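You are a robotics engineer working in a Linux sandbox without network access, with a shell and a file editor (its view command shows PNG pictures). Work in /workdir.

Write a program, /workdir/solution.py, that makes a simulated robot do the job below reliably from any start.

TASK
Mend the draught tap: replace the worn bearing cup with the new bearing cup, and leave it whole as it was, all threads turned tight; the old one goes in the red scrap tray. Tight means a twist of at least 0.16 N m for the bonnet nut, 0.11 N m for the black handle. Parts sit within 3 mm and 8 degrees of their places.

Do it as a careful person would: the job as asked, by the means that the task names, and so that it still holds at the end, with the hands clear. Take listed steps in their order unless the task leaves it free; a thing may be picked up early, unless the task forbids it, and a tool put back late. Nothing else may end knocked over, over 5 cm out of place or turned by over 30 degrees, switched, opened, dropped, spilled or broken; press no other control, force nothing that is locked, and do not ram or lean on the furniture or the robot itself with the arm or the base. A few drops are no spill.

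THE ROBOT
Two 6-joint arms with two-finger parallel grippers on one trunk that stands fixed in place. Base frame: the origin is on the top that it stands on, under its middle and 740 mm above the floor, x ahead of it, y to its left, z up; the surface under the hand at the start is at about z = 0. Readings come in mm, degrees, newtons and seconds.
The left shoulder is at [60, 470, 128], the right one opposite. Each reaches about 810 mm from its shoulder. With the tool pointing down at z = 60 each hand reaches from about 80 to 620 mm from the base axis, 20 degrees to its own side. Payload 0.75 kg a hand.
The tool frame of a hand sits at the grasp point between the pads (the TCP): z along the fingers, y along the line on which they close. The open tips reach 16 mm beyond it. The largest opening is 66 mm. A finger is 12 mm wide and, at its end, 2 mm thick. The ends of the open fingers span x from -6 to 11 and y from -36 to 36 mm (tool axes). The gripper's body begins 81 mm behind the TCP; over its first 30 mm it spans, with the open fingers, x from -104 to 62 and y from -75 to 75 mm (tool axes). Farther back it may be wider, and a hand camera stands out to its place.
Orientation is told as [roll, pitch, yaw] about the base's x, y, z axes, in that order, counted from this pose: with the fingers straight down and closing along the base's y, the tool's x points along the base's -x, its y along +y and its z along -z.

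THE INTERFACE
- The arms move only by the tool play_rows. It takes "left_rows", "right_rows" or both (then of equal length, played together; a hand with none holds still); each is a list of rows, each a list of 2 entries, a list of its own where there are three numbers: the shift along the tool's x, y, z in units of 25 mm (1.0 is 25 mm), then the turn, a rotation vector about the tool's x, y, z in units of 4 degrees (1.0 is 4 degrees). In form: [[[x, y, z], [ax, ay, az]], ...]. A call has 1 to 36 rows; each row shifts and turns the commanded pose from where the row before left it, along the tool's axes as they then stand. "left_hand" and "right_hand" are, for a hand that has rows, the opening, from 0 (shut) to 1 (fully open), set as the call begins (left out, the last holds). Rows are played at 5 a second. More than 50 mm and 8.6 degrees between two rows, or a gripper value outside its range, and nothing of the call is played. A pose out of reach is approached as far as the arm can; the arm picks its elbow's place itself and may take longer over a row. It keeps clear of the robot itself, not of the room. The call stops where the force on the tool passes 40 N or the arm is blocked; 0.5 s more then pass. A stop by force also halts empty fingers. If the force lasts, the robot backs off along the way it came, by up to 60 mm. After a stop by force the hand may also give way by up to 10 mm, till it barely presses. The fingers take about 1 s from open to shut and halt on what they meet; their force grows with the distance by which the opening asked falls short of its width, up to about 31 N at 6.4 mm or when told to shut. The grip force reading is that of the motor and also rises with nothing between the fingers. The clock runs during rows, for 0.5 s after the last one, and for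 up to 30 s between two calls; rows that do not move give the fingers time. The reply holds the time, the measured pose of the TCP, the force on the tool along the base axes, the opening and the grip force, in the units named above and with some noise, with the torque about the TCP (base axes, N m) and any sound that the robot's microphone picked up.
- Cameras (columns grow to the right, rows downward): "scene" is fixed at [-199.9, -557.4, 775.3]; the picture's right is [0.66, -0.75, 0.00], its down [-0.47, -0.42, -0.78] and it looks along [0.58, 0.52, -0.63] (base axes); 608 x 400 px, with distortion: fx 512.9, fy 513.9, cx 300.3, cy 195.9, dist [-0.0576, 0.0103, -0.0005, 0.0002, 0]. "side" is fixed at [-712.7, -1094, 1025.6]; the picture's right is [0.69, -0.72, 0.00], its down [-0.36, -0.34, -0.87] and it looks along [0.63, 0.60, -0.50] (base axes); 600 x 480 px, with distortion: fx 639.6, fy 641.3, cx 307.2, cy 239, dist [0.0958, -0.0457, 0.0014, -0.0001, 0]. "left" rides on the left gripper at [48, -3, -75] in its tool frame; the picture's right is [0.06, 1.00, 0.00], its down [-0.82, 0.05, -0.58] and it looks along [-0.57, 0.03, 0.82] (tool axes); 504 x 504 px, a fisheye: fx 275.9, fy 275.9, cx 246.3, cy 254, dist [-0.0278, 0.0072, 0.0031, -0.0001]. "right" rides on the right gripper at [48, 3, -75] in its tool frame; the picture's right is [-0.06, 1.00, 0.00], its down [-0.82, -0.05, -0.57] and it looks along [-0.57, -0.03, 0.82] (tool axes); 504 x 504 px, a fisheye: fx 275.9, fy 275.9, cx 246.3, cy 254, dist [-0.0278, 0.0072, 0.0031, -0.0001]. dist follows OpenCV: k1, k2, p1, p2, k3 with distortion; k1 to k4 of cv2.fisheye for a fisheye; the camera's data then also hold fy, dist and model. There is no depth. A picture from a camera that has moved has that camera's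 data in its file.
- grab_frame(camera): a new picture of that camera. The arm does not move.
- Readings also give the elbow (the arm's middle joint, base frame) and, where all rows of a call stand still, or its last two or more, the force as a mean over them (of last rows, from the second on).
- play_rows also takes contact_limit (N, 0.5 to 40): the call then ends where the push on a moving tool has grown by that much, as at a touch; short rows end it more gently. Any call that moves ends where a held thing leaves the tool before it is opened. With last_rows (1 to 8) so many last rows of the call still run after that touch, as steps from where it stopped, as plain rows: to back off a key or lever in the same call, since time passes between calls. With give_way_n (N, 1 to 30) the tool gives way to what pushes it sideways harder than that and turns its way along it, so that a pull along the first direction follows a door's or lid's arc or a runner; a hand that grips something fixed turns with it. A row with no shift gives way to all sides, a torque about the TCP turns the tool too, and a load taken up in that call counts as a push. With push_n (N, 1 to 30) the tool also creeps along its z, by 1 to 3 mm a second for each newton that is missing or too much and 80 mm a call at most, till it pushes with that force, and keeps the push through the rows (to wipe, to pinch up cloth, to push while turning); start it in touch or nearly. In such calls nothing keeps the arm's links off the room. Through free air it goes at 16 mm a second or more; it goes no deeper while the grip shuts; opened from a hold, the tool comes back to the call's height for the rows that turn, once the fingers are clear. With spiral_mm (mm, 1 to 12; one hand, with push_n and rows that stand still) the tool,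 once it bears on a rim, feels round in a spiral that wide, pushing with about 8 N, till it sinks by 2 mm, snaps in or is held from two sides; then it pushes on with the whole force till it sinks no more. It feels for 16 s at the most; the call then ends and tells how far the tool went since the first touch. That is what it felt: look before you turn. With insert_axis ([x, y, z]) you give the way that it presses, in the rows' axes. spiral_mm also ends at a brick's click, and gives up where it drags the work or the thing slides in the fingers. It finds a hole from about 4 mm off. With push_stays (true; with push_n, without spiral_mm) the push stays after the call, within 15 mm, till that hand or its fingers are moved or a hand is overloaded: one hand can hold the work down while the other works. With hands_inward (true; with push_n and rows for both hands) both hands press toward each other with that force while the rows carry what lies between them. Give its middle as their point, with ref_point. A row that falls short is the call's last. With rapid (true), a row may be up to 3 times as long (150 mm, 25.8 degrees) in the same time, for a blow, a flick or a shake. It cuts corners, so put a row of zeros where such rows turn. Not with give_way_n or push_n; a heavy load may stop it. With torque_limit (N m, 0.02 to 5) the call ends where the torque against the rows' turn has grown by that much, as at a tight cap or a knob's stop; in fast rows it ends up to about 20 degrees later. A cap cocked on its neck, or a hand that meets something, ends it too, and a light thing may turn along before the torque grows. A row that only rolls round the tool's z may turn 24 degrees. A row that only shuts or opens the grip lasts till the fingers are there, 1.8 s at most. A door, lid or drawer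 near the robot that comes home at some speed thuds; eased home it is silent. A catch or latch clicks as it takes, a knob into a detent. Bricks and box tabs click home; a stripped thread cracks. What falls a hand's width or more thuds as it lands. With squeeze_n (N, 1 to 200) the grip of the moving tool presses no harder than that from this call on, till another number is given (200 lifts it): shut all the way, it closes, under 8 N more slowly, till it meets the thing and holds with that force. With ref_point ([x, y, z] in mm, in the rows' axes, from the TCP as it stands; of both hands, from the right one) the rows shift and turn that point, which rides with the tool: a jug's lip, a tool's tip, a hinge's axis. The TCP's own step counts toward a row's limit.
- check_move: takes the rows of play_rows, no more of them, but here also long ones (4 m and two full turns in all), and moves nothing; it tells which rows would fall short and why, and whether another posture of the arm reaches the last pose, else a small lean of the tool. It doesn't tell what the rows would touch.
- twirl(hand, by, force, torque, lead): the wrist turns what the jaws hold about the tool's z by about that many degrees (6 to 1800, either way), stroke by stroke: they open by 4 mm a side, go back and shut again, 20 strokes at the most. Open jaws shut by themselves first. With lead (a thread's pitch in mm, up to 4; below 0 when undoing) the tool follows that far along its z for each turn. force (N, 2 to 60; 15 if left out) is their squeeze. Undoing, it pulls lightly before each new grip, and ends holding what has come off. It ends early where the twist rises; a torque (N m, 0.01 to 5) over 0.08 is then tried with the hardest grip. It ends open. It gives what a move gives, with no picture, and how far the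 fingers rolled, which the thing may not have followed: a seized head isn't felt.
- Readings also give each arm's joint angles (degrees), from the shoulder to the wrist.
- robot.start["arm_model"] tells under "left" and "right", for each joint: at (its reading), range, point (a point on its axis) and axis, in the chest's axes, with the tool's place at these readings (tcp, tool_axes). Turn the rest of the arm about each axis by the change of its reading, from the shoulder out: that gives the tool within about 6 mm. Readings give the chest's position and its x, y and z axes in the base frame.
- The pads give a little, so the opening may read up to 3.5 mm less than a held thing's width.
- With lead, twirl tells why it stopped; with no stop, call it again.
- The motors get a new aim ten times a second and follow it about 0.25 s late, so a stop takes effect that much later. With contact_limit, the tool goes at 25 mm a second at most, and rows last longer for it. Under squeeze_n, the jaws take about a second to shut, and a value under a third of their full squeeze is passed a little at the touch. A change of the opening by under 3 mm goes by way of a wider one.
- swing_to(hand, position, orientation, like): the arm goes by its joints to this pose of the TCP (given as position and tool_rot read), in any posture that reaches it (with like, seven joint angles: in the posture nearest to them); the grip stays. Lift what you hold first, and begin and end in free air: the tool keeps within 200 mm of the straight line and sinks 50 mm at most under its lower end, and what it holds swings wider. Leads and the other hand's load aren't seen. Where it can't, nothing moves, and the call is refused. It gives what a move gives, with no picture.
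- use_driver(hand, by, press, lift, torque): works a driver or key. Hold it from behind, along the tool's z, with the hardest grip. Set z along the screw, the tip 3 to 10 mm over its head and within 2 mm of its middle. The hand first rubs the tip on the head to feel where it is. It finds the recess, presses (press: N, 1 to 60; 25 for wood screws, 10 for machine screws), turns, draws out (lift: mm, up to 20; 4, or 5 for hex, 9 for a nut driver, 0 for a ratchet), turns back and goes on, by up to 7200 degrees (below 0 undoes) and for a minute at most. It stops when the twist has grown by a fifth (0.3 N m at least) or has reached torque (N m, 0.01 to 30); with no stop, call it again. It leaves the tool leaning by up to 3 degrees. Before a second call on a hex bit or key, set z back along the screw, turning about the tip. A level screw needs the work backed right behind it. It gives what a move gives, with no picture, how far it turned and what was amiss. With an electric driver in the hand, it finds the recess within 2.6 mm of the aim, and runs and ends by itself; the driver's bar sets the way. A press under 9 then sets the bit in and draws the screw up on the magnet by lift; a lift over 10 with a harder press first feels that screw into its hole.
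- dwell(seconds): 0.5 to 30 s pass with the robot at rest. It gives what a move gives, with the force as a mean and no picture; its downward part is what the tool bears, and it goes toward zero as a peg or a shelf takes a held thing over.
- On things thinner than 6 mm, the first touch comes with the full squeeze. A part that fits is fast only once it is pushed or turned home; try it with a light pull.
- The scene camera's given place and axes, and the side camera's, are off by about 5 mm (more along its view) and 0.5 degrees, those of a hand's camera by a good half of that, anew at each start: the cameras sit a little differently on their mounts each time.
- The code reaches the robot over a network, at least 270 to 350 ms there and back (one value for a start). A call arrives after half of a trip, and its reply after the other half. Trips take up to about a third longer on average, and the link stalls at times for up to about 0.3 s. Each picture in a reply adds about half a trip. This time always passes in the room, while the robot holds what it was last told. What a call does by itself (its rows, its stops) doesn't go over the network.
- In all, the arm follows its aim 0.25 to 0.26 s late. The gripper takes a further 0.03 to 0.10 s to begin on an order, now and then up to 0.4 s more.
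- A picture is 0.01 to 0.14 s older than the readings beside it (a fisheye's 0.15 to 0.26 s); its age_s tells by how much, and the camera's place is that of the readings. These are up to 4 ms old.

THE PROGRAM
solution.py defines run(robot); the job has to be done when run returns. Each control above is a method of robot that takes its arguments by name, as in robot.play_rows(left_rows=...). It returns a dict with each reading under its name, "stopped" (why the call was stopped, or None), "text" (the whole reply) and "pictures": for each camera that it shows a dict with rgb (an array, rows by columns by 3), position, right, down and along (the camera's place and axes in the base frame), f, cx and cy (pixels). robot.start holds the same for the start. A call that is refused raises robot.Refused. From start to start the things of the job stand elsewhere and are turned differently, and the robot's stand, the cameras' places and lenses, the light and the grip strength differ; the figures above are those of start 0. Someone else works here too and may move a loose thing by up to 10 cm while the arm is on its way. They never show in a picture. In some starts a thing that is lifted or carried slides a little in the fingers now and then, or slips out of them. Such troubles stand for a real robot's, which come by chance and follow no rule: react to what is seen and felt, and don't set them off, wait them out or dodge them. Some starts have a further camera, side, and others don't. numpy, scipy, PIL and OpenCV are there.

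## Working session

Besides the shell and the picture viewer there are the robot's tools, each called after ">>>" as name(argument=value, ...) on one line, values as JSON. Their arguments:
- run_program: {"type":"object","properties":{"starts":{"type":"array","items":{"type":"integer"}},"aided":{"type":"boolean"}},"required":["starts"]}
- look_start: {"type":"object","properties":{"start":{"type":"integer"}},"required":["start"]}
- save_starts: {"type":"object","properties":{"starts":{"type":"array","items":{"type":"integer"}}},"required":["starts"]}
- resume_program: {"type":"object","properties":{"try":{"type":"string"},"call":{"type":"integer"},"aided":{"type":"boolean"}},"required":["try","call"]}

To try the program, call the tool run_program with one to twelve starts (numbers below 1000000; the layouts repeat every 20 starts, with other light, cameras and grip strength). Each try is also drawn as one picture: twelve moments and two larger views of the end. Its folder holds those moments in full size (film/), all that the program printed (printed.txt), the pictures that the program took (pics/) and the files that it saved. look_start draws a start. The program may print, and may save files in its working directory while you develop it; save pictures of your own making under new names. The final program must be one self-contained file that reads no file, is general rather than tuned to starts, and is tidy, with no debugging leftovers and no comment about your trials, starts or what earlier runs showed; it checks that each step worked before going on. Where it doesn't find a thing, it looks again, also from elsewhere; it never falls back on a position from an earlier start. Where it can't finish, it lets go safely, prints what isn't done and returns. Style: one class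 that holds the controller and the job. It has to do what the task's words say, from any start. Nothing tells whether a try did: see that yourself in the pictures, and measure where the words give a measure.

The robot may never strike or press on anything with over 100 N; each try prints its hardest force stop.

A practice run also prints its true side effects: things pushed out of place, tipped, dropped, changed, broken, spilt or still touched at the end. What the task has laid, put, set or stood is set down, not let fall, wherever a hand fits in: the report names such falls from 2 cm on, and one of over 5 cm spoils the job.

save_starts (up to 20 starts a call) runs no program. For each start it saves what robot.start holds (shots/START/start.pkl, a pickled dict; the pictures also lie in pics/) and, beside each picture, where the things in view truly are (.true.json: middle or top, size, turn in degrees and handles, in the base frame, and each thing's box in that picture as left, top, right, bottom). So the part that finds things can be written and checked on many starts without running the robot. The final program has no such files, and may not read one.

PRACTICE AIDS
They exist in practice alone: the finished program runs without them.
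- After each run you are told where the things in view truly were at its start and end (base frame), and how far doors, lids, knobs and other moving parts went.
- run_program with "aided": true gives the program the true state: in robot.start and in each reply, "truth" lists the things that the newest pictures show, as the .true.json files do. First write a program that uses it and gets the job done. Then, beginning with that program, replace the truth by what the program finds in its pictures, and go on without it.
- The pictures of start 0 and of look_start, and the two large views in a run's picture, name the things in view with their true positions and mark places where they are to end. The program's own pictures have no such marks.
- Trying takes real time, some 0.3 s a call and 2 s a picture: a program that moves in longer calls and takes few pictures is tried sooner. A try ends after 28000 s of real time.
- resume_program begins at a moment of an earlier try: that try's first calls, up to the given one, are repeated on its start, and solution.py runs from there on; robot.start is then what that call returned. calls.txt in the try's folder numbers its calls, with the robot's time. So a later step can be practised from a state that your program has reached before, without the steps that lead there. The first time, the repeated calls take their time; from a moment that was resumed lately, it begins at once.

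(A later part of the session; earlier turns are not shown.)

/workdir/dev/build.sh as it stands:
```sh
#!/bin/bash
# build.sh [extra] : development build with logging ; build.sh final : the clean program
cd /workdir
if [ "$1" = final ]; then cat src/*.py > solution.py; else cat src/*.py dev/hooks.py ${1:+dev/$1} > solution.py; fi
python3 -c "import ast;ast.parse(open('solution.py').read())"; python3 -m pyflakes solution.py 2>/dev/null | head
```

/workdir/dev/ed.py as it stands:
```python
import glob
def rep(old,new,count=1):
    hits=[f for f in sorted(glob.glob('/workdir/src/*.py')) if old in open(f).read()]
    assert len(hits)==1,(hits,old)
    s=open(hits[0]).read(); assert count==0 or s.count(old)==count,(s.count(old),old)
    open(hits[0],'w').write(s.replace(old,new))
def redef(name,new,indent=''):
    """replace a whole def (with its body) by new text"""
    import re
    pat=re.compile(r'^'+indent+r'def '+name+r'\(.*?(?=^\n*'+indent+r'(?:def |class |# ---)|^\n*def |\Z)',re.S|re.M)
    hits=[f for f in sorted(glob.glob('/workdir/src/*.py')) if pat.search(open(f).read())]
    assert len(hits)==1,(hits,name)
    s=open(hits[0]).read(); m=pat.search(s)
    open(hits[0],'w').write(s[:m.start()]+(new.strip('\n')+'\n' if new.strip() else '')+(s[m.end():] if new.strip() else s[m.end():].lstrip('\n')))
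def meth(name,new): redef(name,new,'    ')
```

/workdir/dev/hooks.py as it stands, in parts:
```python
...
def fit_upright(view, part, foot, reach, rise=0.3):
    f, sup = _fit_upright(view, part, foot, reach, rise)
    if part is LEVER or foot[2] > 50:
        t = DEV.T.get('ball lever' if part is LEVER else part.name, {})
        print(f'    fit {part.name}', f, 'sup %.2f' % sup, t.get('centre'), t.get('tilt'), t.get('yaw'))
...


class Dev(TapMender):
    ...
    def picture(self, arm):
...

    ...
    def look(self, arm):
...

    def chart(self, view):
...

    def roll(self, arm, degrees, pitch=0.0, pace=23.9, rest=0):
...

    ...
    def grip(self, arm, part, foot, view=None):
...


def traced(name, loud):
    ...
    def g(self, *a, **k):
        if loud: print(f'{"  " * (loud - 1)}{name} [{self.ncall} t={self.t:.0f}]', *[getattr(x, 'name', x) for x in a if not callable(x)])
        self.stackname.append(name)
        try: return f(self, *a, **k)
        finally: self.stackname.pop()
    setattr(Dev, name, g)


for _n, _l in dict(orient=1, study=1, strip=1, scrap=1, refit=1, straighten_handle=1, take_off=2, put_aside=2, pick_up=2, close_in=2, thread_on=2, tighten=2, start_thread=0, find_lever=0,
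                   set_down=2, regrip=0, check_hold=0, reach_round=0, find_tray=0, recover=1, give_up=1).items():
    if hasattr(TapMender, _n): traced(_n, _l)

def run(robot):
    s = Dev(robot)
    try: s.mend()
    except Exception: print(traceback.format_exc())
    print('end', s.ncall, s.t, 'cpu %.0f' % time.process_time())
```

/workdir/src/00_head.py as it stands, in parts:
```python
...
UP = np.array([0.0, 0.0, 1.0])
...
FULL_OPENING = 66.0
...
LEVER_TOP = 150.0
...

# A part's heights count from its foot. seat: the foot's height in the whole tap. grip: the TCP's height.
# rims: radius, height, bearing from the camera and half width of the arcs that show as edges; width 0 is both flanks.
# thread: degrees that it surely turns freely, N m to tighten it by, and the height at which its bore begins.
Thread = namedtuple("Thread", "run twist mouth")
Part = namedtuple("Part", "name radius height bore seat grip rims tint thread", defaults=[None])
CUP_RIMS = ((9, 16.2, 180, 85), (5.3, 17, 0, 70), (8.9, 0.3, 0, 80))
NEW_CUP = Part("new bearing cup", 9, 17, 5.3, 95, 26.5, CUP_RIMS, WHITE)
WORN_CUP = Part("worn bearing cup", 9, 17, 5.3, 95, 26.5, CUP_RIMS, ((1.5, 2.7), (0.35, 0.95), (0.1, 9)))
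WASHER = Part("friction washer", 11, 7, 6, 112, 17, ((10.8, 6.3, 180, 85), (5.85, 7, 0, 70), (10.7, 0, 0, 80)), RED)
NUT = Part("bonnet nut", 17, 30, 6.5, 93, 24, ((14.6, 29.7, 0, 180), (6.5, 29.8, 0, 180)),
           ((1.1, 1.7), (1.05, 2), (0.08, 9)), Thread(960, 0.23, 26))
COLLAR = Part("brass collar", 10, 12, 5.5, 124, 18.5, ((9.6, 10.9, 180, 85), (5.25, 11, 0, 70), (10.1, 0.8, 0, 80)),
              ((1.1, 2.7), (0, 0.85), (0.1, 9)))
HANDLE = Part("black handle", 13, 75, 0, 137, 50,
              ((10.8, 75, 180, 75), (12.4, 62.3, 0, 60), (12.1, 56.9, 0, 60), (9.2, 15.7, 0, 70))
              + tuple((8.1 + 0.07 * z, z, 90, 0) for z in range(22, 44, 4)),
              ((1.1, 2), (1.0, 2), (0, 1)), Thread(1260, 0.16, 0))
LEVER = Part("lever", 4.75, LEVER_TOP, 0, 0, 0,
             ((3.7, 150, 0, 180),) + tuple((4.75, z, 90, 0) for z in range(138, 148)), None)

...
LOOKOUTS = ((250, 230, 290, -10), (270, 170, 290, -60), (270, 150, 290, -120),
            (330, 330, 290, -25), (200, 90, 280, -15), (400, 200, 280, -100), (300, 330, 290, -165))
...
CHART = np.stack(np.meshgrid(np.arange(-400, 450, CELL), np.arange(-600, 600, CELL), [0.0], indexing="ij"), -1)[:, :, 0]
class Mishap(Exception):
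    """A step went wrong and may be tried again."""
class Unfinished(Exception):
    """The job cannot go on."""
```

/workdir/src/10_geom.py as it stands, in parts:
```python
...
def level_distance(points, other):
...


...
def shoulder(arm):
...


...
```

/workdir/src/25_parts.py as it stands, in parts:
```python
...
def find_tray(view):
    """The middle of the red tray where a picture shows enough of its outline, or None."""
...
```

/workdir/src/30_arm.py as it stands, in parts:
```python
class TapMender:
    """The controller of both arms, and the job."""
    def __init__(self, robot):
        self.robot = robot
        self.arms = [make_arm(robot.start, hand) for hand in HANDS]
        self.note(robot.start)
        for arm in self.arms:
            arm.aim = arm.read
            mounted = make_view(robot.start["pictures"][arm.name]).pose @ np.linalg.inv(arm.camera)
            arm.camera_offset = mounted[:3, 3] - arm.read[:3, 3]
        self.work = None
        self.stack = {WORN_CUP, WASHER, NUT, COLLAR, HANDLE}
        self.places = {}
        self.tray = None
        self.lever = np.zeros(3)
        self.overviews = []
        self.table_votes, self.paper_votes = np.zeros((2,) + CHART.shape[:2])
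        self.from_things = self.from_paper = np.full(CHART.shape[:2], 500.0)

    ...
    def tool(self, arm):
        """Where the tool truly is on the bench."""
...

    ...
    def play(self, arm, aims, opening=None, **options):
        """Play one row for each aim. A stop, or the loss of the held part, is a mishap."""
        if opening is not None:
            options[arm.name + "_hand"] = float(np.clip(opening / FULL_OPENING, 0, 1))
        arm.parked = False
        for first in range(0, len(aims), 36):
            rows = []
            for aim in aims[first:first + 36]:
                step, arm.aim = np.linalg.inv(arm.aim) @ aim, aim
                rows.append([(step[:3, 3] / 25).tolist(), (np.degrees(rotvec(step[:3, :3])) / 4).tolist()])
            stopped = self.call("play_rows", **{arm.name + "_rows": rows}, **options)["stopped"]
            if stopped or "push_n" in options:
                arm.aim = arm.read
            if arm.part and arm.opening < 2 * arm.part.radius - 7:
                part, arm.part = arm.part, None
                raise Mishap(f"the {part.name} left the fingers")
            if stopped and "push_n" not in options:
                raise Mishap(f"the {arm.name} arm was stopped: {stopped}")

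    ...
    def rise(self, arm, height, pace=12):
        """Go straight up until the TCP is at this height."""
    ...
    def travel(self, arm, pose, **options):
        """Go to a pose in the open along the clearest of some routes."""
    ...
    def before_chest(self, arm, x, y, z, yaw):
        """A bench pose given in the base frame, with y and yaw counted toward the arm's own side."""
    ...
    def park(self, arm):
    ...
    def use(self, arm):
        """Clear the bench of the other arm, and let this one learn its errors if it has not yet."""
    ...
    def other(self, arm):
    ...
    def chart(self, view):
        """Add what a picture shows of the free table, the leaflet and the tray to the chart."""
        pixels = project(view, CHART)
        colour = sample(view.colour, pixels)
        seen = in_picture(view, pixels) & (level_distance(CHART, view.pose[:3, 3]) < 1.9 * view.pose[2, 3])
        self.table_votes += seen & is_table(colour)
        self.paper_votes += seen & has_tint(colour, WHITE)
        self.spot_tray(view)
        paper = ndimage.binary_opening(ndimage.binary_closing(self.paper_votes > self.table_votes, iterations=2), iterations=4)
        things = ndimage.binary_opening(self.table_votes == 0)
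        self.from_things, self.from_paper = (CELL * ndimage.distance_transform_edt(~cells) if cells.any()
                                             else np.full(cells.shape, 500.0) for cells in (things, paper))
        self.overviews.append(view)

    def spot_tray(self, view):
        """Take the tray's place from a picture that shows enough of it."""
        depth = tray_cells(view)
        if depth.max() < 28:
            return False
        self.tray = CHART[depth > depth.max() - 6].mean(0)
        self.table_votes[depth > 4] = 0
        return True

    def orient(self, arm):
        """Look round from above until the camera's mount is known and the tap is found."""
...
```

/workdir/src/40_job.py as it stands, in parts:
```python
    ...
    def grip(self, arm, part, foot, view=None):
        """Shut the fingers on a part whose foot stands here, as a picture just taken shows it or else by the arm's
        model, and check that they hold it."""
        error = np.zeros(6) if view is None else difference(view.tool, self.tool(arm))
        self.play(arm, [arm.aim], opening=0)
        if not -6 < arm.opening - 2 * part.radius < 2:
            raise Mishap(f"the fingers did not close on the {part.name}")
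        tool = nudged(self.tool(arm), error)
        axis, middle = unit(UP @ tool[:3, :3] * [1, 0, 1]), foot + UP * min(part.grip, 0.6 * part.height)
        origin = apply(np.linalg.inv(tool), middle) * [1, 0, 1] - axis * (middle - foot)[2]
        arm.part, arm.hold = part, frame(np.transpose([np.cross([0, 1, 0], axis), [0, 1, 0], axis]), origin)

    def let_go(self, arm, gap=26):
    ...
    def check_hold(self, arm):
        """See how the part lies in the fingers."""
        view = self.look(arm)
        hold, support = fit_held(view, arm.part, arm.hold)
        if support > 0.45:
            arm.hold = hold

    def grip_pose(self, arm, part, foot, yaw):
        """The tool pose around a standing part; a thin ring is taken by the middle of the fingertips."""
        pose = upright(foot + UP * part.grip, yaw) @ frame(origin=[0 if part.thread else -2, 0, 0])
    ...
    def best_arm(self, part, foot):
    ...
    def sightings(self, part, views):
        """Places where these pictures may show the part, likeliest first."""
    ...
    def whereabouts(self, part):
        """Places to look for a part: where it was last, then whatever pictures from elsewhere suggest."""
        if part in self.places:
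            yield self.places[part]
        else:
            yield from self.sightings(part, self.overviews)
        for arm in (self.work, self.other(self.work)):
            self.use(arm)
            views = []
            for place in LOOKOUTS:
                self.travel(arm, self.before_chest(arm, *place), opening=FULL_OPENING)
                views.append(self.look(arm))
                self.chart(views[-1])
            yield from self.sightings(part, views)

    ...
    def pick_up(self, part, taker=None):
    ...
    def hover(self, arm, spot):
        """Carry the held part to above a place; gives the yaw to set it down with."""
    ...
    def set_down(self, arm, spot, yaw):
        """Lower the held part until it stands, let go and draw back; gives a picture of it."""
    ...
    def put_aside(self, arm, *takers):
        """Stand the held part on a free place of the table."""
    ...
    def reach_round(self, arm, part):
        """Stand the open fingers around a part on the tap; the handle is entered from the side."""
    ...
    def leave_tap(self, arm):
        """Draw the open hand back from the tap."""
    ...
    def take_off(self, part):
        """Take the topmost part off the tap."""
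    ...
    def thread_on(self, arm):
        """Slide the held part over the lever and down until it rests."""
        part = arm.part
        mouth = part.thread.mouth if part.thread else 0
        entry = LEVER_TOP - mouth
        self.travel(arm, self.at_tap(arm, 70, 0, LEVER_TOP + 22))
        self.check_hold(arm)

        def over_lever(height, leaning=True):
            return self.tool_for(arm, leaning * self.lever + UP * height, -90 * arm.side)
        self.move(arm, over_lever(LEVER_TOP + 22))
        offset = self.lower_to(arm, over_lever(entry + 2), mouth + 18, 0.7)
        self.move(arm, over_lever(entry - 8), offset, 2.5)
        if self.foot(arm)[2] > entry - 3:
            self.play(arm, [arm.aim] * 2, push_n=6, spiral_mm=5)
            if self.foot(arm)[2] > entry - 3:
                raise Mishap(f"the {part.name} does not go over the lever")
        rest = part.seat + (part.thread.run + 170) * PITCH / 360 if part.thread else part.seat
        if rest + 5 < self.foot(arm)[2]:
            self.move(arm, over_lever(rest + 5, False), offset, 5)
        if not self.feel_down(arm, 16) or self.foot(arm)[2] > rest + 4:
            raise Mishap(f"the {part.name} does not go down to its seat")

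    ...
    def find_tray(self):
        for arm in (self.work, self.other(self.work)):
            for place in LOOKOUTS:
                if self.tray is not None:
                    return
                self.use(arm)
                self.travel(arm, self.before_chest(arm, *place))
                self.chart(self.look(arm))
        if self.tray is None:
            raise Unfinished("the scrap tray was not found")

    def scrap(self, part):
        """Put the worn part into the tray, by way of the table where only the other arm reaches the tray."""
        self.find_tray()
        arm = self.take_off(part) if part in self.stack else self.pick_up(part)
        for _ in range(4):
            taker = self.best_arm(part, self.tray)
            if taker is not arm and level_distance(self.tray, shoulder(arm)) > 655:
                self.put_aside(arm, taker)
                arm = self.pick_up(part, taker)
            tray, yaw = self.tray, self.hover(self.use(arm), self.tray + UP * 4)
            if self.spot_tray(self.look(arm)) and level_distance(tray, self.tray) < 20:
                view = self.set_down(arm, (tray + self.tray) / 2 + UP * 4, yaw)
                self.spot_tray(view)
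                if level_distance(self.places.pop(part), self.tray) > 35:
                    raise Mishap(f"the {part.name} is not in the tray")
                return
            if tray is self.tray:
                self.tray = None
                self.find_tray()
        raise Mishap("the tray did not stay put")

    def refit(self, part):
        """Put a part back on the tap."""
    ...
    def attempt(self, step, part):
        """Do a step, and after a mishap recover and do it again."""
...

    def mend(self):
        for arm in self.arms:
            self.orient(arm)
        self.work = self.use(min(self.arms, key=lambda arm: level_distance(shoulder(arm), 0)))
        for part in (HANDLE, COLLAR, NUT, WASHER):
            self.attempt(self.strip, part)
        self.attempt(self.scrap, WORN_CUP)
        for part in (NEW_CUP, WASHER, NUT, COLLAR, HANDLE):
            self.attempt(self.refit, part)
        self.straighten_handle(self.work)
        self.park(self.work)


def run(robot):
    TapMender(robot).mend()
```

```bash
cd /workdir/dev && cat > e2.py <<'EOF'
from ed import *
rep('''# A part's heights count from its foot. seat: the foot's height in the whole tap. grip: the TCP's height.
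''','''# A part's heights count from its foot. seat: the foot's height in the whole tap.
# grip, width: the TCP's height and the opening where the fingers hold it.
''')
rep('"name radius height bore seat grip rims tint thread"','"name radius height bore seat grip width rims tint thread"')
rep('95, 26.5, CUP_RIMS','95, 26.5, 17, CUP_RIMS',2)
rep('112, 17, ((10.8','112, 17, 21, ((10.8')
rep('93, 24, ((14.6','93, 24, 33, ((14.6')
rep('124, 18.5, ((9.6, 10.9, 180, 85), (5.25, 11, 0, 70), (10.1, 0.8, 0, 80)),','124, 18.5, 19.3, ((9.6, 10.9, 180, 85), (5.25, 11, 0, 70), (10.1, 0.8, 0, 80)),')
rep('0, 137, 50,\n','0, 137, 50, 21.5,\n')
rep('LEVER_TOP, 0, 0, 0,\n','LEVER_TOP, 0, 0, 0, 9.5,\n')
rep('arm.opening < 2 * arm.part.radius - 7','arm.opening < arm.part.width - 5')
rep('if not -6 < arm.opening - 2 * part.radius < 2:','if abs(arm.opening - part.width) > 3:')
rep('''        self.spot_tray(view)
        paper =''','''        if self.tray is None:
            self.spot_tray(view)
        paper =''')
meth('spot_tray','''
    def spot_tray(self, view):
        """Take the tray's place from a picture, if it shows there."""
        self.tray = find_tray(view)
        if self.tray is not None:
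            self.table_votes[level_distance(CHART, self.tray) < 50] = 0
''')
rep('''        if part in self.places:
            yield self.places[part]
        else:
            yield from self.sightings(part, self.overviews)
''','''        if part in self.places:
            yield self.places[part]
''')
rep('''        self.travel(arm, self.at_tap(arm, 70, 0, LEVER_TOP + 22))''','''        self.travel(arm, self.at_tap(arm, 70, 0, LEVER_TOP + 22))''')
meth('find_tray','''
    def seek_tray(self):
        """Look round until the tray's place is known."""
        for arm, place in itertools.product((self.work, self.other(self.work)), LOOKOUTS):
            if self.tray is None:
                self.travel(self.use(arm), self.before_chest(arm, *place))
                self.chart(self.look(arm))
        if self.tray is None:
            raise Unfinished("the scrap tray was not found")
''')
meth('scrap','''
    def scrap(self, part):
        """Put the worn part into the tray, by way of the table where only the other arm reaches the tray."""
        self.seek_tray()
        arm = self.take_off(part) if part in self.stack else self.pick_up(part)
        for _ in range(5):
            self.seek_tray()
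            taker = self.best_arm(part, self.tray)
            if taker is not arm and level_distance(self.tray, shoulder(arm)) > 655:
                self.put_aside(self.use(arm), taker)
                arm = self.pick_up(part, taker)
            expected, yaw = self.tray, self.hover(self.use(arm), self.tray + UP * 4)
            self.spot_tray(self.check_hold(arm))
            if self.tray is not None and level_distance(expected, self.tray) < 20:
                view = self.set_down(arm, self.tray + UP * 4, yaw)
                self.spot_tray(view)
                self.seek_tray()
                if level_distance(self.places[part], self.tray) > 35:
                    raise Mishap(f"the {part.name} is not in the tray")
                return
        raise Mishap("the tray did not stay put")
''')
rep('''            arm.hold = hold

    def grip_pose''','''            arm.hold = hold
        return view

    def grip_pose''')
rep('"""See how the part lies in the fingers."""','"""See how the part lies in the fingers; gives the picture."""')
meth('recover','''
    def free_hands(self):
        """Stand on the table what a hand carries, and bring the hands into the open."""
        for arm in sorted(self.arms, key=lambda arm: arm.parked):
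            at_tap = level_distance(self.tool(arm)[:3, 3], 0) < 25
            if arm.part and arm.part not in self.stack:
                self.rise(arm, (LEVER_TOP + 18 if at_tap else 50) + arm.hold[2, 3])
                self.put_aside(self.use(arm))
            elif at_tap:
                self.let_go(arm, 30)
                self.leave_tap(arm)
            elif not arm.parked:
                self.let_go(arm, 20)
                self.rise(arm, 110)

    def recover(self, part):
        """Free the hands, and feel whether a part that is not on the table sits on the tap."""
        self.free_hands()
        if part not in self.places:
            arm = self.use(self.work)
            self.stack.add(part)
            self.reach_round(arm, part)
            self.play(arm, [arm.aim], opening=0)
            found = abs(arm.opening - part.width) < 3
            self.let_go(arm, 40 if part.thread else 26)
            self.leave_tap(arm)
            if not found:
                self.stack.remove(part)
''')
meth('mend','''
    def mend(self):
        for arm in self.arms:
            self.orient(arm)
        self.work = self.use(min(self.arms, key=lambda arm: level_distance(shoulder(arm), 0)))
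        for foot in self.sightings(NEW_CUP, self.overviews)[:1]:
            self.places[NEW_CUP] = foot
        while self.steps:
            self.attempt(*self.steps[0])
            del self.steps[0]
        self.park(self.work)

    def give_up(self, trouble):
        """Let go safely and say what is left to do."""
        print(f"Giving up: {trouble}.")
        print("Not done:", ", ".join(f"{step.__name__} the {part.name}" for step, part in self.steps) or "clear the hands")
        try:
            if self.work:
                self.free_hands()
                for arm in self.arms:
                    self.park(arm)
        except (Mishap, Unfinished, self.robot.Refused) as further:
            print(f"The hands may not be clear: {further}.")
''')
redef('run','''
def run(robot):
    mender = TapMender(robot)
    try:
        mender.mend()
    except (Mishap, Unfinished, robot.Refused) as trouble:
        mender.give_up(trouble)
''')
rep('''        self.work = None
''','''        self.steps = ([(self.strip, part) for part in (HANDLE, COLLAR, NUT, WASHER)] + [(self.scrap, WORN_CUP)]
                      + [(self.refit, part) for part in (NEW_CUP, WASHER, NUT, COLLAR, HANDLE)] + [(self.straighten, HANDLE)])
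        self.work = None
''')
meth('straighten_handle','')
rep('''    def free_hands(self):''','''    def straighten(self, part):
        """Pinch the handle from two sides until it stands over its place."""
        arm = self.use(self.work)
        for _ in range(3):
            self.travel(arm, self.at_tap(arm, 0, 45, part.seat + part.grip + 30), opening=FULL_OPENING)
            foot, support = fit_upright(self.look(arm), part, UP * part.seat, 6, 3)
            if support > 0.4 and level_distance(foot, 0) < 1.8:
                return
            self.reach_round(arm, part)
            for turn in (90, -90):
                self.grip(arm, part, UP * part.seat)
                self.let_go(arm, 40)
                self.roll(arm, arm.side * turn)
            self.leave_tap(arm)

    def free_hands(self):''')
EOF
python3 e2.py && sed -i 's/straighten_handle=1/straighten=1/; s/find_tray=0/seek_tray=0/' hooks.py && python3 - <<'EOF'
s=open('/workdir/dev/hooks.py').read()
s=s.replace('''        finally: self.stackname.pop()
''','''        finally: self.stackname.pop()
    g.__name__ = name
''').replace('''    try: s.mend()
    except Exception''','''    try:
        try: s.mend()
        except (Mishap, Unfinished, robot.Refused) as e:
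            print(traceback.format_exc()); s.give_up(e)
    except Exception''')
open('/workdir/dev/hooks.py','w').write(s)
EOF
./build.sh
```

```text
(no output)
```

>>> run_program(starts=[0,5], aided=true)

```text
start 0: the program ran to its end; ended at 558 s after 250 calls; force stops 0; side effects: none; picture: runs/021_start0/film.png
truly, at the start (base frame, mm): new bearing cup middle [401.0, -24.0, 9.0], turned 54.0 degrees; brass collar middle [345.0, 70.0, 130.0], turned -90.0 degrees; bonnet nut middle [345.0, 70.0, 109.0], turned -90.0 degrees; black handle middle [345.0, 70.0, 174.0], turned -90.0 degrees; tap scrap top [208.0, -101.0, 4.0], turned 129.0 degrees; red scrap tray middle [208.0, -101.0, 14.0], turned 129.0 degrees; peg board middle [345.0, 320.0, 16.0], turned -90.0 degrees; leaflet middle [595.0, -271.0, 133.0], turned -100.0 degrees
truly, at the end (base frame, mm): ball lever middle [345.0, 70.0, 111.0], turned -90.0 degrees; new bearing cup middle [401.0, -24.0, 9.0], turned 54.0 degrees; friction washer middle [444.0, 181.0, 4.0], turned 61.0 degrees; brass collar middle [201.0, 114.0, 6.0], turned 61.0 degrees; bonnet nut middle [207.0, 33.0, 16.0], turned -34.0 degrees; black handle middle [242.0, 176.0, 38.0], turned -39.0 degrees; worn bearing cup middle [208.0, -105.0, 13.0], turned -75.0 degrees; tap scrap top [208.0, -101.0, 4.0], turned 129.0 degrees; peg board middle [345.0, 320.0, 16.0], turned -90.0 degrees; leaflet middle [595.0, -271.0, 133.0], turned -100.0 degrees; green espresso cup middle [315.0, -820.0, 45.0], turned 11.0 degrees
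   4. ] -75
    lower n=4 [-137.2 -174.5   39.3] miss [-0.1 -0.2 -0.1  1.4  0.7 -0.8] droop [-2.2 -2.2  6.5] drag [ 2.9  0.  -5.1] lean 2.5
    feel n=7 True [-139.  -173.3   11.8] -> [-137.9 -175.3    3.1] F [-2.9, 8.7, 1.4]
refit [187 t=403] new bearing cup
    fit lever [-0.7  0.6  0.1] sup 0.79 [345.0, 70.0, 111.0] 0 -90.0
  pick_up [191 t=413] new bearing cup
  close_in [191 t=413] new bearing cup [-164.3  199.2    0. ] None
    find new bearing cup near [-164.3  199.2    0. ] -> None true [ 56. -94.   0.]
  close_in [207 t=445] new bearing cup [-132.7  196.1    0. ] None
    find new bearing cup near [-132.7  196.1    0. ] -> None true [ 56. -94.   0.]
  close_in [209 t=457] new bearing cup [-19.3  79.3   0. ] None
    find new bearing cup near [-19.3  79.3   0. ] -> None true [ 56. -94.   0.]
  close_in [211 t=463] new bearing cup [-185.    72.4    0. ] None
    find new bearing cup near [-185.    72.4    0. ] -> None true [ 56. -94.   0.]
study [214 t=474] right
(46, 1.8) (49, 1.9) (51, 0.9) (43, 0.3) (49, 0.7) (40, 0.2)   close_in [240 t=521] new bearing cup [ -88.7 -248.7    0. ] None
    find new bearing cup near [ -88.7 -248.7    0. ] -> None true [ 56. -94.   0.]
  close_in [242 t=531] new bearing cup [  26.9 -410.3    0. ] None
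    find new bearing cup near [  26.9 -410.3    0. ] -> None true [ 56. -94.   0.]
  close_in [244 t=537] new bearing cup [-215.8 -178.5    0. ] None
    find new bearing cup near [-215.8 -178.5    0. ] -> None true [ 56. -94.   0.]
Traceback (most recent call last):
  File "solution.py", line 1559, in run
    try: s.mend()
         ~~~~~~^^
  File "solution.py", line 1413, in mend
    self.attempt(*self.steps[0])
    ~~~~~~~~~~~~^^^^^^^^^^^^^^^^
  File "solution.py", line 1400, in attempt
    return step(part)
  File "solution.py", line 1545, in g
    try: return f(self, *a, **k)
                ~^^^^^^^^^^^^^^^
  File "solution.py", line 1336, in refit
    taker = self.pick_up(part)
  File "solution.py", line 1545, in g
    try: return f(self, *a, **k)
                ~^^^^^^^^^^^^^^^
  File "solution.py", line 1125, in pick_up
    raise Unfinished(f"the {part.name} was not found")
<run_path>.Unfinished: the new bearing cup was not found

give_up [247 t=548] the new bearing cup was not found
Giving up: the new bearing cup was not found.
Not done: refit the new bearing cup, refit the friction washer, refit the bonnet nut, refit the brass collar, refit the black handle, straighten the black handle
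end 250 557.6 cpu 63

start 5: the program ran to its end; ended at 1477 s after 698 calls; force stops 0; side effects: none; picture: runs/021_start5/film.png
truly, at the start (base frame, mm): new bearing cup middle [141.0, -136.0, 9.0], turned 158.0 degrees; brass collar middle [245.0, -30.0, 130.0], turned -90.0 degrees; bonnet nut middle [245.0, -30.0, 109.0], turned -90.0 degrees; black handle middle [245.0, -30.0, 174.0], turned -90.0 degrees; tap scrap top [275.0, -191.0, 4.0], turned 84.0 degrees; red scrap tray middle [275.0, -191.0, 14.0], turned 84.0 degrees; peg board middle [245.0, 220.0, 16.0], turned -90.0 degrees; leaflet middle [560.0, -202.0, 133.0], turned -88.0 degrees
truly, at the end (base frame, mm): new bearing cup middle [245.0, -30.0, 103.0], turned -69.0 degrees; brass collar middle [246.0, -30.0, 130.0], turned -100.0 degrees; bonnet nut middle [245.0, -30.0, 109.0], turned 12.0 degrees; black handle middle [245.0, -30.0, 174.0], turned 62.0 degrees; worn bearing cup middle [278.0, -188.0, 13.0], turned -134.0 degrees; tap scrap top [275.0, -191.0, 4.0], turned 84.0 degrees; peg board middle [245.0, 220.0, 16.0], turned -90.0 degrees; red scrap tray middle [275.0, -191.0, 14.0], turned 84.0 degrees; leaflet middle [560.0, -202.0, 133.0], turned -88.0 degrees
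{'push_n': 6, 'spiral_mm': 5} the right tool went since the first touch: [5.7, -6.7, -1.8]
Trying again: the black handle does not go over the lever.
recover [586 t=1241] black handle
  put_aside [587 t=1242] right
    held black handle sup 0.80 exp [ 0.3 -0.7 49.9] fit [ 0.2 -0.7 48.5] tilt -1.2 true [-1.2 -1.2 48.4] tilt 3
  set_down [589 t=1247] right [ -80. -195.    0.] 60
    lower n=5 [ -80.  -194.2   55.5] miss [-0.2 -0.  -0.2 -0.5  0.7 -0.4] droop [2.6 4.5 3.8] drag [-0.6 -2.9 -3.3] lean 0.7
    feel n=6 True [ -79.5 -195.5    7.4] -> [ -78.4 -193.2   -0.7] F [-0.4, 0.2, 7.0]
    find black handle near [ -78.4 -193.2   -0. ] -> [ -78.9 -192.8   -0.2] true [ -78. -192.    0.]
refit [603 t=1271] black handle
    fit lever [-0.4 -1.3  0.1] sup 0.74 [245.0, -31.0, 111.0] 1 -90.0
  pick_up [607 t=1278] black handle
  close_in [607 t=1278] black handle [ -78.9 -192.8   -0.2] None
    find black handle near [ -78.9 -192.8   -0.2] -> [ -78.9 -192.8   -0.1] true [ -78. -192.    0.]
    lower n=4 [ -78.9 -192.8   49.9] miss [ 0.2  0.2  0.  -0.3  0.9 -0.8] droop [2.7 5.1 4.1] drag [-1.9 -2.5 -3.3] lean 0.0
    find black handle near [ -78.9 -192.8   -0.1] -> [ -79.3 -193.1   -0.7] true [ -78. -192.    0.]
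    grip black handle open 20.5 force 32.9 hold [ 0.7  0.  49.1] crept [-0.7  0.5 -1.7]
    held black handle sup 0.77 exp [ 0.7  0.  49.1] fit [ 2.3 -0.  49.7] tilt 1.9 true [-0.7 -0.4 49. ] tilt 0
  thread_on [617 t=1296] right
    held black handle sup 0.80 exp [ 2.3 -0.  49.7] fit [ 2.5 -0.1 49.9] tilt 0.2 true [ 1.1 -0.5 49.3] tilt 1
    lower n=7 [ -0.5  -0.7 201.9] miss [ 0.3 -0.2  0.   0.4 -0.2  0.2] droop [-0.5  2.1 11.6] drag [-0.6 -2.   2.2] lean 2.1
    feel n=3 True [ -1.1  -2.8 142. ] -> [ -1.3  -3.4 141.6] F [-1.1, -2.5, -3.7]
  tighten [634 t=1342] right 930.0
[-165 0.10] [-165 0.08] [-165 0.09] [-165 0.07] [-165 0.07] [-105 0.10] [-12 0.09] [-12 0.08] [-12 0.06] [-12 0.07] [-12 0.10] [-12 0.08] [-12 0.07] [-12 0.08] [-12 0.08] [-12 0.07] [-12 0.05] [-12 0.07] [-12 0.07] [-12 0.12] [-12 0.07] [-12 0.03] [-12 0.09] [-12 0.08] [-12 0.13] [-12 0.21] [-4 0.28] straighten [680 t=1442] black handle
    fit black handle [  2.    2.3 134.7] sup 0.89 [247.0, -29.0, 174.0] 1 61.0
    grip black handle open 20.6 force 33.2 hold [-1.7 -0.  50. ] crept [-0.4 -1.1  0.3]
    grip black handle open 20.7 force 33.2 hold [ 0.8  0.  49.8] crept [-0.   0.2  0. ]
    fit black handle [ -0.4   1.4 135. ] sup 0.89 [245.0, -30.0, 174.0] 0 62.0
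end 698 1477.0 cpu 91
```

```bash
cd /workdir && sed -n '/^scrap/,$p' runs/021_start5/printed.txt | cut -c1-210 | head -150
```

```text
scrap [160 t=360] worn bearing cup
  take_off [160 t=360] worn bearing cup
    lower n=5 [  0.    2.  121.5] miss [-0.1  0.2 -0.2  1.7 -0.6 -1.8] droop [-2.  -1.1  5.1] drag [ 0.1 -1.6 -7.3] lean 0.0
    grip worn bearing cup open 16.6 force 33.2 hold [ 2.2 -0.  27.3] crept [ 0.6 -0.4 -0.9]
    held worn bearing cup sup 0.95 exp [ 2.2 -0.  27.3] fit [ 2.8 -0.3 28.9] tilt -0.3 true [ 2.  -0.  27.4] tilt 1
  set_down [171 t=390] right [  31. -160.    4.] 45
    lower n=4 [  32.9 -157.9   39.8] miss [-0.   0.2 -0.2 -1.   0.5 -0.1] droop [-0.6 -0.7  1.8] drag [-1.3 -4.2 -5.7] lean 0.4
    feel n=6 True [  32.1 -160.5   11.1] -> [  32.8 -159.4    2.9] F [-0.2, 0.9, 5.5]
refit [184 t=410] new bearing cup
    fit lever [-0.6 -0.8  0.1] sup 0.86 [245.0, -30.0, 111.0] 0 -90.0
  pick_up [188 t=419] new bearing cup
  close_in [188 t=419] new bearing cup [-102.4 -104.4    0. ] None
    find new bearing cup near [-102.4 -104.4    0. ] -> [-105.3 -107.3   -0.1] true [-104. -106.    0.]
    lower n=4 [-103.4 -107.8   26.4] miss [-0.1 -0.1 -0.2 -0.4 -0.3  0.5] droop [-1.4 -1.2  2.4] drag [-0.3 -3.4 -5.9] lean 0.0
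    find new bearing cup near [-105.3 -107.3   -0.1] -> None true [-186.  -64.    0.]
    find new bearing cup near [-105.3 -107.3   -0.1] -> None true [-186.  -64.    0.]
  close_in [212 t=469] new bearing cup [ -23.6 -423.6    0. ] None
    find new bearing cup near [ -23.6 -423.6    0. ] -> None true [-186.  -64.    0.]
  close_in [214 t=485] new bearing cup [-184.9  -65.7    0. ] None
    find new bearing cup near [-184.9  -65.7    0. ] -> [-187.   -64.8   -0.1] true [-186.  -64.    0.]
    lower n=4 [-185.3  -65.8   26.4] miss [ 0.   0.1 -0.2  0.4 -0.2  0.3] droop [-1.9 -2.4  3.9] drag [ 0.5 -2.1 -5.1] lean 0.0
    find new bearing cup near [-187.   -64.8   -0.1] -> [-187.6  -65.5   -0.4] true [-186.  -64.    0.]
    grip new bearing cup open 16.7 force 32.9 hold [ 1.8  0.  25.5] crept [-0.2 -0.5 -1. ]
    held new bearing cup sup 0.75 exp [ 1.8  0.  25.5] fit [ 1.8 -0.2 24.9] tilt -1.3 true [ 1.1  0.8 25.3] tilt 1
  thread_on [224 t=506] right
    held new bearing cup sup 0.79 exp [ 1.8 -0.2 24.9] fit [ 1.3 -0.2 26.2] tilt -1.1 true [ 0.8 -0.7 25.9] tilt 1
    lower n=7 [ -0.9   1.7 178.1] miss [ 0.3  0.   0.1 -0.4  0.1 -1.1] droop [-0.1 -2.7  3.5] drag [ 0.5 -0.6 -1.6] lean 2.6
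    feel n=4 True [  0.7   1.1 105.2] -> [  0.6   0.7 101. ] F [0.5, 0.0, 3.2]
Trying again: the new bearing cup does not go down to its seat.
recover [240 t=544] new bearing cup
  put_aside [241 t=546] right
    held new bearing cup sup 0.86 exp [ 1.3 -0.2 26.2] fit [ 1.8 -0.2 24.7] tilt -1.3 true [ 0.3  0.5 25.8] tilt 3
  set_down [243 t=554] right [ -90. -115.    0.] -45
    lower n=4 [ -87.3 -117.2   31.6] miss [-0.4  0.2  0.4 -0.9  0.  -0.7] droop [ 0.2 -0.7  1.4] drag [-1.8 -3.7 -4.9] lean 3.8
    feel n=6 True [ -89.  -114.9    7.7] -> [ -88.8 -112.6    0.8] F [-0.1, 0.5, 7.2]
    find new bearing cup near [ -88.8 -112.6    0. ] -> [ -88.1 -112.5   -0.1] true [ -87. -112.    0.]
refit [256 t=574] new bearing cup
    fit lever [-0.7 -2.9 -0.1] sup 0.64 [245.0, -30.0, 111.0] 0 -90.0
  pick_up [260 t=586] new bearing cup
  close_in [260 t=586] new bearing cup [ -88.1 -112.5   -0.1] None
    find new bearing cup near [ -88.1 -112.5   -0.1] -> [ -88.  -112.3   -0.1] true [ -87. -112.    0.]
    lower n=4 [ -86.6 -113.7   26.4] miss [-0.2 -0.3 -0.2  0.6  0.  -0.2] droop [-0.2 -0.7  1.3] drag [-1.2 -4.9 -4.9] lean 0.0
    find new bearing cup near [ -88.  -112.3   -0.1] -> [ -88.1 -113.    -0.4] true [ -87. -112.    0.]
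    grip new bearing cup open 16.8 force 32.9 hold [ 1.9  0.  26.4] crept [ 0.5 -0.5 -0.4]
    held new bearing cup sup 0.91 exp [ 1.9  0.  26.4] fit [ 1.6 -0.3 26.1] tilt -2.6 true [ 1.1  1.3 25.9] tilt 0
  thread_on [270 t=608] right
    held new bearing cup sup 0.91 exp [ 1.6 -0.3 26.1] fit [ 1.3 -0.2 27.6] tilt 0.2 true [ 1.3 -1.  26.4] tilt 3
    lower n=6 [ -1.1  -0.4 179.5] miss [ 0.2 -0.2 -0.  -0.1  0.4 -2.8] droop [-0.3 -1.9  1.4] drag [ 2.3 -0.1 -1.4] lean 2.5
    feel n=4 True [  1.3   1.1 104.7] -> [  0.6   0.8 100.6] F [-1.9, -3.9, 4.7]
Trying again: the new bearing cup does not go down to its seat.
recover [285 t=642] new bearing cup
  put_aside [286 t=644] right
    held new bearing cup sup 0.82 exp [ 1.3 -0.2 27.6] fit [ 1.9 -0.2 25.8] tilt -0.9 true [ 0.6  1.2 27. ] tilt 3
  set_down [288 t=652] right [ -90. -115.    0.] -45
    lower n=4 [ -87.3 -117.2   32.6] miss [-0.   0.1 -0.2 -0.8  0.3 -0.8] droop [-1.  -1.3  0.7] drag [-0.5 -2.7 -4.3] lean 3.4
    feel n=6 True [ -89.1 -115.3    7.8] -> [ -89.1 -112.7    0.6] F [0.0, 2.1, 8.2]
    find new bearing cup near [ -89.1 -112.7    0. ] -> [ -88.5 -112.4   -0.1] true [ -87. -112.    0.]
refit [301 t=672] new bearing cup
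    fit lever [-0.4 -2.8 -0.1] sup 0.74 [245.0, -30.0, 111.0] 0 -90.0
  pick_up [305 t=683] new bearing cup
  close_in [305 t=683] new bearing cup [ -88.5 -112.4   -0.1] None
    find new bearing cup near [ -88.5 -112.4   -0.1] -> [ -88.5 -112.4   -0.1] true [ -87. -112.    0.]
    lower n=4 [ -87.1 -113.8   26.4] miss [-0.   0.1  0.1 -0.2 -0.  -0.4] droop [-1.  -1.5  0.1] drag [-0.7 -2.8 -4.9] lean 0.0
    find new bearing cup near [ -88.5 -112.4   -0.1] -> [ -88.8 -113.    -0.4] true [ -87. -112.    0.]
    grip new bearing cup open 16.9 force 32.4 hold [ 1.9 -0.  26. ] crept [ 0.3  0.1 -0.8]
    held new bearing cup sup 0.91 exp [ 1.9 -0.  26. ] fit [ 1.8 -0.3 26. ] tilt -1.9 true [ 1.   1.  25.9] tilt 0
  thread_on [315 t=704] right
    held new bearing cup sup 0.86 exp [ 1.8 -0.3 26. ] fit [ 1.5 -0.1 26.9] tilt -0.5 true [ 1.  -0.5 26.2] tilt 2
    lower n=5 [ -0.7  -0.1 178.8] miss [ 0.6 -0.4 -0.  -0.4  0.6 -0.2] droop [-1.1 -1.7  5.2] drag [-1.2 -1.5  0.4] lean 2.4
  ! [325 t=739.5] {'push_n': 6, 'spiral_mm': 5} the right tool went since the first touch: [0.5, 1.2, -6.7] stopped in row 2 (right hand): it sank and bears again, or is held from two sides; the commanded pose 
    feel n=3 True [-0.4 -1.1 94.3] -> [-0.  -0.5 94.4] F [-0.1, 1.0, 3.0]
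refit [330 t=746] friction washer
    fit lever [-0.5 -0.3  0. ] sup 0.83 [245.0, -30.0, 111.0] 0 -90.0
  pick_up [334 t=750] friction washer
  close_in [334 t=750] friction washer [  31.2 -282.7    0. ] None
    find friction washer near [  31.2 -282.7    0. ] -> [  31.3 -282.5    0. ] true [  32. -281.    0.]
    lower n=5 [  33.  -281.5   17. ] miss [-0.2  0.4 -0.2 -0.2  0.5 -1.2] droop [ 1.9 -2.6  0.1] drag [-3.5 -0.8 -3.3] lean 0.0
    find friction washer near [  31.3 -282.5    0. ] -> [  30.7 -283.    -0.1] true [  32. -281.    0.]
    grip friction washer open 21.0 force 33.7 hold [ 1.9  0.  16.3] crept [-0.9 -0.6 -1.4]
    held friction washer sup 0.90 exp [ 1.9  0.  16.3] fit [ 2.4 -0.2 16.4] tilt 2.9 true [ 0.8 -0.3 16.5] tilt 1
  thread_on [345 t=772] right
    held friction washer sup 0.85 exp [ 2.4 -0.2 16.4] fit [ 2.6 -0.1 15.8] tilt 0.2 true [ 2.3 -0.2 17.2] tilt 3
    lower n=5 [ -0.6   1.5 167.9] miss [ 0.5 -0.1  0.1  1.1 -0.  -0.1] droop [-0.  -0.2  1.7] drag [-2.2 -0.4  0.3] lean 3.2
    feel n=8 True [ -0.9   1.2 124.2] -> [ -0.8  -0.1 112.3] F [0.3, -0.7, 5.9]
refit [365 t=809] bonnet nut
    fit lever [-0.5 -0.2  0. ] sup 0.90 [245.0, -30.0, 111.0] 0 -90.0
  pick_up [369 t=813] bonnet nut
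  close_in [369 t=813] bonnet nut [-215.5 -168.2   -0.2] None
    find bonnet nut near [-215.5 -168.2   -0.2] -> [-215.6 -167.6   -0.1] true [-214. -167.    0.]
    lower n=5 [-215.6 -167.6   23.9] miss [-0.4 -0.1 -0.1  1.4  0.  -0.9] droop [-2.2 -1.1  0.9] drag [-0.1 -2.6 -3. ] lean 0.0
    find bonnet nut near [-215.6 -167.6   -0.1] -> [-215.  -168.1   -0.5] true [-214. -167.    0.]
    grip bonnet nut open 32.9 force 32.8 hold [-2. -0. 24.] crept [-0.1 -0.9 -0.9]
    held bonnet nut sup 0.72 exp [-2. -0. 24.] fit [-0.9 -0.2 23.4] tilt 1.4 true [-3.3 -0.5 24.4] tilt 1
  thread_on [380 t=837] right
    held bonnet nut sup 0.72 exp [-0.9 -0.2 23.4] fit [-0.5 -0.2 23.1] tilt -0.3 true [-1.5 -1.4 24. ] tilt 1
    lower n=7 [ -0.6  -1.2 149.1] miss [-0.3  0.2 -0.2  0.6 -0.1 -2.2] droop [-0.   0.6  3.8] drag [ 1.6 -2.  -4. ] lean 1.0
    feel n=6 True [  0.9  -0.2 106.8] -> [-0.5 -1.2 99.2] F [-3.6, -5.3, 6.0]
  ! [399 t=880.1] {} stopped in row 13 (right hand): the held thing left the tool; the commanded pose is now the measured one
Trying again: the bonnet nut left the fingers.
recover [399 t=880] bonnet nut
    lower n=5 [  0.   0. 117.] miss [-0.4  0.1  0.1 -0.4 -0.2 -1.6] droop [0.5 0.2 0.5] drag [ 1.8 -1.6 -5.8] lean 0.0
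refit [411 t=907] bonnet nut
    lower n=4 [  0.   0. 117.] miss [-0.5  0.3 -0.  -0.4 -0.4 -1.2] droop [0.8 0.6 2.7] drag [ 1.8 -2.3 -8.5] lean 0.0
    grip bonnet nut open 33.2 force 33.2 hold [ 0.5 -0.  24.4] crept [-1.3 -0.1 -0.7]
  tighten [418 t=919] right 0
[-12 0.07] [-12 0.09] [-12 0.09] [-12 0.11] [-12 0.10] [-12 0.09] [-12 0.08] [-12 0.06] [-12 0.05] [-12 0.06] [-12 0.08] [-12 0.07] [-12 0.09] [-12 0.09] [-12 0.07] [-12 0.12] [-12 0.10] [-12 0.09] [-12 0.07] [
    fit lever [-0.4 -0.1  0. ] sup 0.79 [245.0, -30.0, 111.0] 0 -90.0
  pick_up [528 t=1109] brass collar
  close_in [528 t=1109] brass collar [-144.4 -158.6    0.1] None
    find brass collar near [-144.4 -158.6    0.1] -> [-144.6 -157.7    0.2] true [-143. -157.    0.]
    lower n=5 [-142.7 -157.1   18.7] miss [ 0.  -0.3 -0.2 -0.2 -0.6  0.5] droop [ 1.8 -0.6 -2.4] drag [ 1.8 -4.3 -3.9] lean 0.0
    find brass collar near [-144.6 -157.7    0.2] -> [-145.1 -157.9   -0. ] true [-143. -157.    0.]
    grip brass collar open 19.2 force 32.8 hold [ 2.5  0.  16.9] crept [ 0.1 -1.  -1. ]
    held brass collar sup 1.00 exp [ 2.5  0.  16.9] fit [ 2.7 -0.1 17.3] tilt 0.4 true [ 1.1  0.6 17.4] tilt 0
  thread_on [539 t=1131] right
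    held brass collar sup 0.85 exp [ 2.7 -0.1 17.3] fit [ 2.6 -0.2 17.9] tilt 1.3 true [ 2.4 -0.4 17.5] tilt 1
    lower n=7 [ -0.6   2.  170. ] miss [ 0.3  0.   0.  -1.9  1.3 -0.8] droop [ 3.1 -0.2  0.4] drag [-1.1 -0.9 -1. ] lean 1.5
    feel n=7 True [ -0.3   0.4 132.9] -> [ -0.2   1.  124. ] F [-1.0, -1.4, 3.5]
refit [560 t=1173] black handle
    fit lever [-4.4 -5.2 -0.1] sup 0.48 [245.0, -29.0, 111.0] 1 -90.0
  pick_up [564 t=1178] black handle
  close_in [564 t=1178] black handle [ -77.9 -191.3    0. ] None
    find black handle near [ -77.9 -191.3    0. ] -> [ -77.9 -190.5   -0.1] true [ -77. -190.    0.]
    lower n=5 [ -77.9 -190.5   49.9] miss [-0.1  0.1 -0.1 -0.2 -0.8 -0.8] droop [ 4.5 -1.4 -2.4] drag [-1.1 -2.6 -3.8] lean 0.0
    find black handle near [ -77.9 -190.5   -0.1] -> [ -78.1 -191.    -0.7] true [ -77. -190.    0.]
    grip black handle open 20.8 force 33.1 hold [-0.4 -0.  49.5] crept [-0.5 -1.3 -1.7]
    held black handle sup 0.74 exp [-0.4 -0.  49.5] fit [ 0.2 -0.3 49.8] tilt 0.7 true [-1.4 -0.9 49.2] tilt 0
  thread_on [575 t=1199] right
    held black handle sup 0.80 exp [ 0.2 -0.3 49.8] fit [ 0.3 -0.7 49.9] tilt 0.1 true [-0.5 -0.3 49.1] tilt 0
    lower n=6 [ -4.7  -5.3 201.9] miss [ 0.4 -0.2  0.2  0.6 -0.1  0.2] droop [ 2.5 -0.8  0.1] drag [ 0.4 -1.1 -0.6] lean 0.8
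  ! [586 t=1240.8] {'push_n': 6, 'spiral_mm': 5} the right tool went since the first touch: [5.7, -6.7, -1.8]
Trying again: the black handle does not go over the lever.
recover [586 t=1241] black handle
  put_aside [587 t=1242] right
    held black handle sup 0.80 exp [ 0.3 -0.7 49.9] fit [ 0.2 -0.7 48.5] tilt -1.2 true [-1.2 -1.2 48.4] tilt 3
  set_down [589 t=1247] right [ -80. -195.    0.] 60
    lower n=5 [ -80.  -194.2   55.5] miss [-0.2 -0.  -0.2 -0.5  0.7 -0.4] droop [2.6 4.5 3.8] drag [-0.6 -2.9 -3.3] lean 0.7
    feel n=6 True [ -79.5 -195.5    7.4] -> [ -78.4 -193.2   -0.7] F [-0.4, 0.2, 7.0]
    find black handle near [ -78.4 -193.2   -0. ] -> [ -78.9 -192.8   -0.2] true [ -78. -192.    0.]
refit [603 t=1271] black handle
    fit lever [-0.4 -1.3  0.1] sup 0.74 [245.0, -31.0, 111.0] 1 -90.0
  pick_up [607 t=1278] black handle
  close_in [607 t=1278] black handle [ -78.9 -192.8   -0.2] None
    find black handle near [ -78.9 -192.8   -0.2] -> [ -78.9 -192.8   -0.1] true [ -78. -192.    0.]
    lower n=4 [ -78.9 -192.8   49.9] miss [ 0.2  0.2  0.  -0.3  0.9 -0.8] droop [2.7 5.1 4.1] drag [-1.9 -2.5 -3.3] lean 0.0
    find black handle near [ -78.9 -192.8   -0.1] -> [ -79.3 -193.1   -0.7] true [ -78. -192.    0.]
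    grip black handle open 20.5 force 32.9 hold [ 0.7  0.  49.1] crept [-0.7  0.5 -1.7]
    held black handle sup 0.77 exp [ 0.7  0.  49.1] fit [ 2.3 -0.  49.7] tilt 1.9 true [-0.7 -0.4 49. ] tilt 0
  thread_on [617 t=1296] right
    held black handle sup 0.80 exp [ 2.3 -0.  49.7] fit [ 2.5 -0.1 49.9] tilt 0.2 true [ 1.1 -0.5 49.3] tilt 1
```

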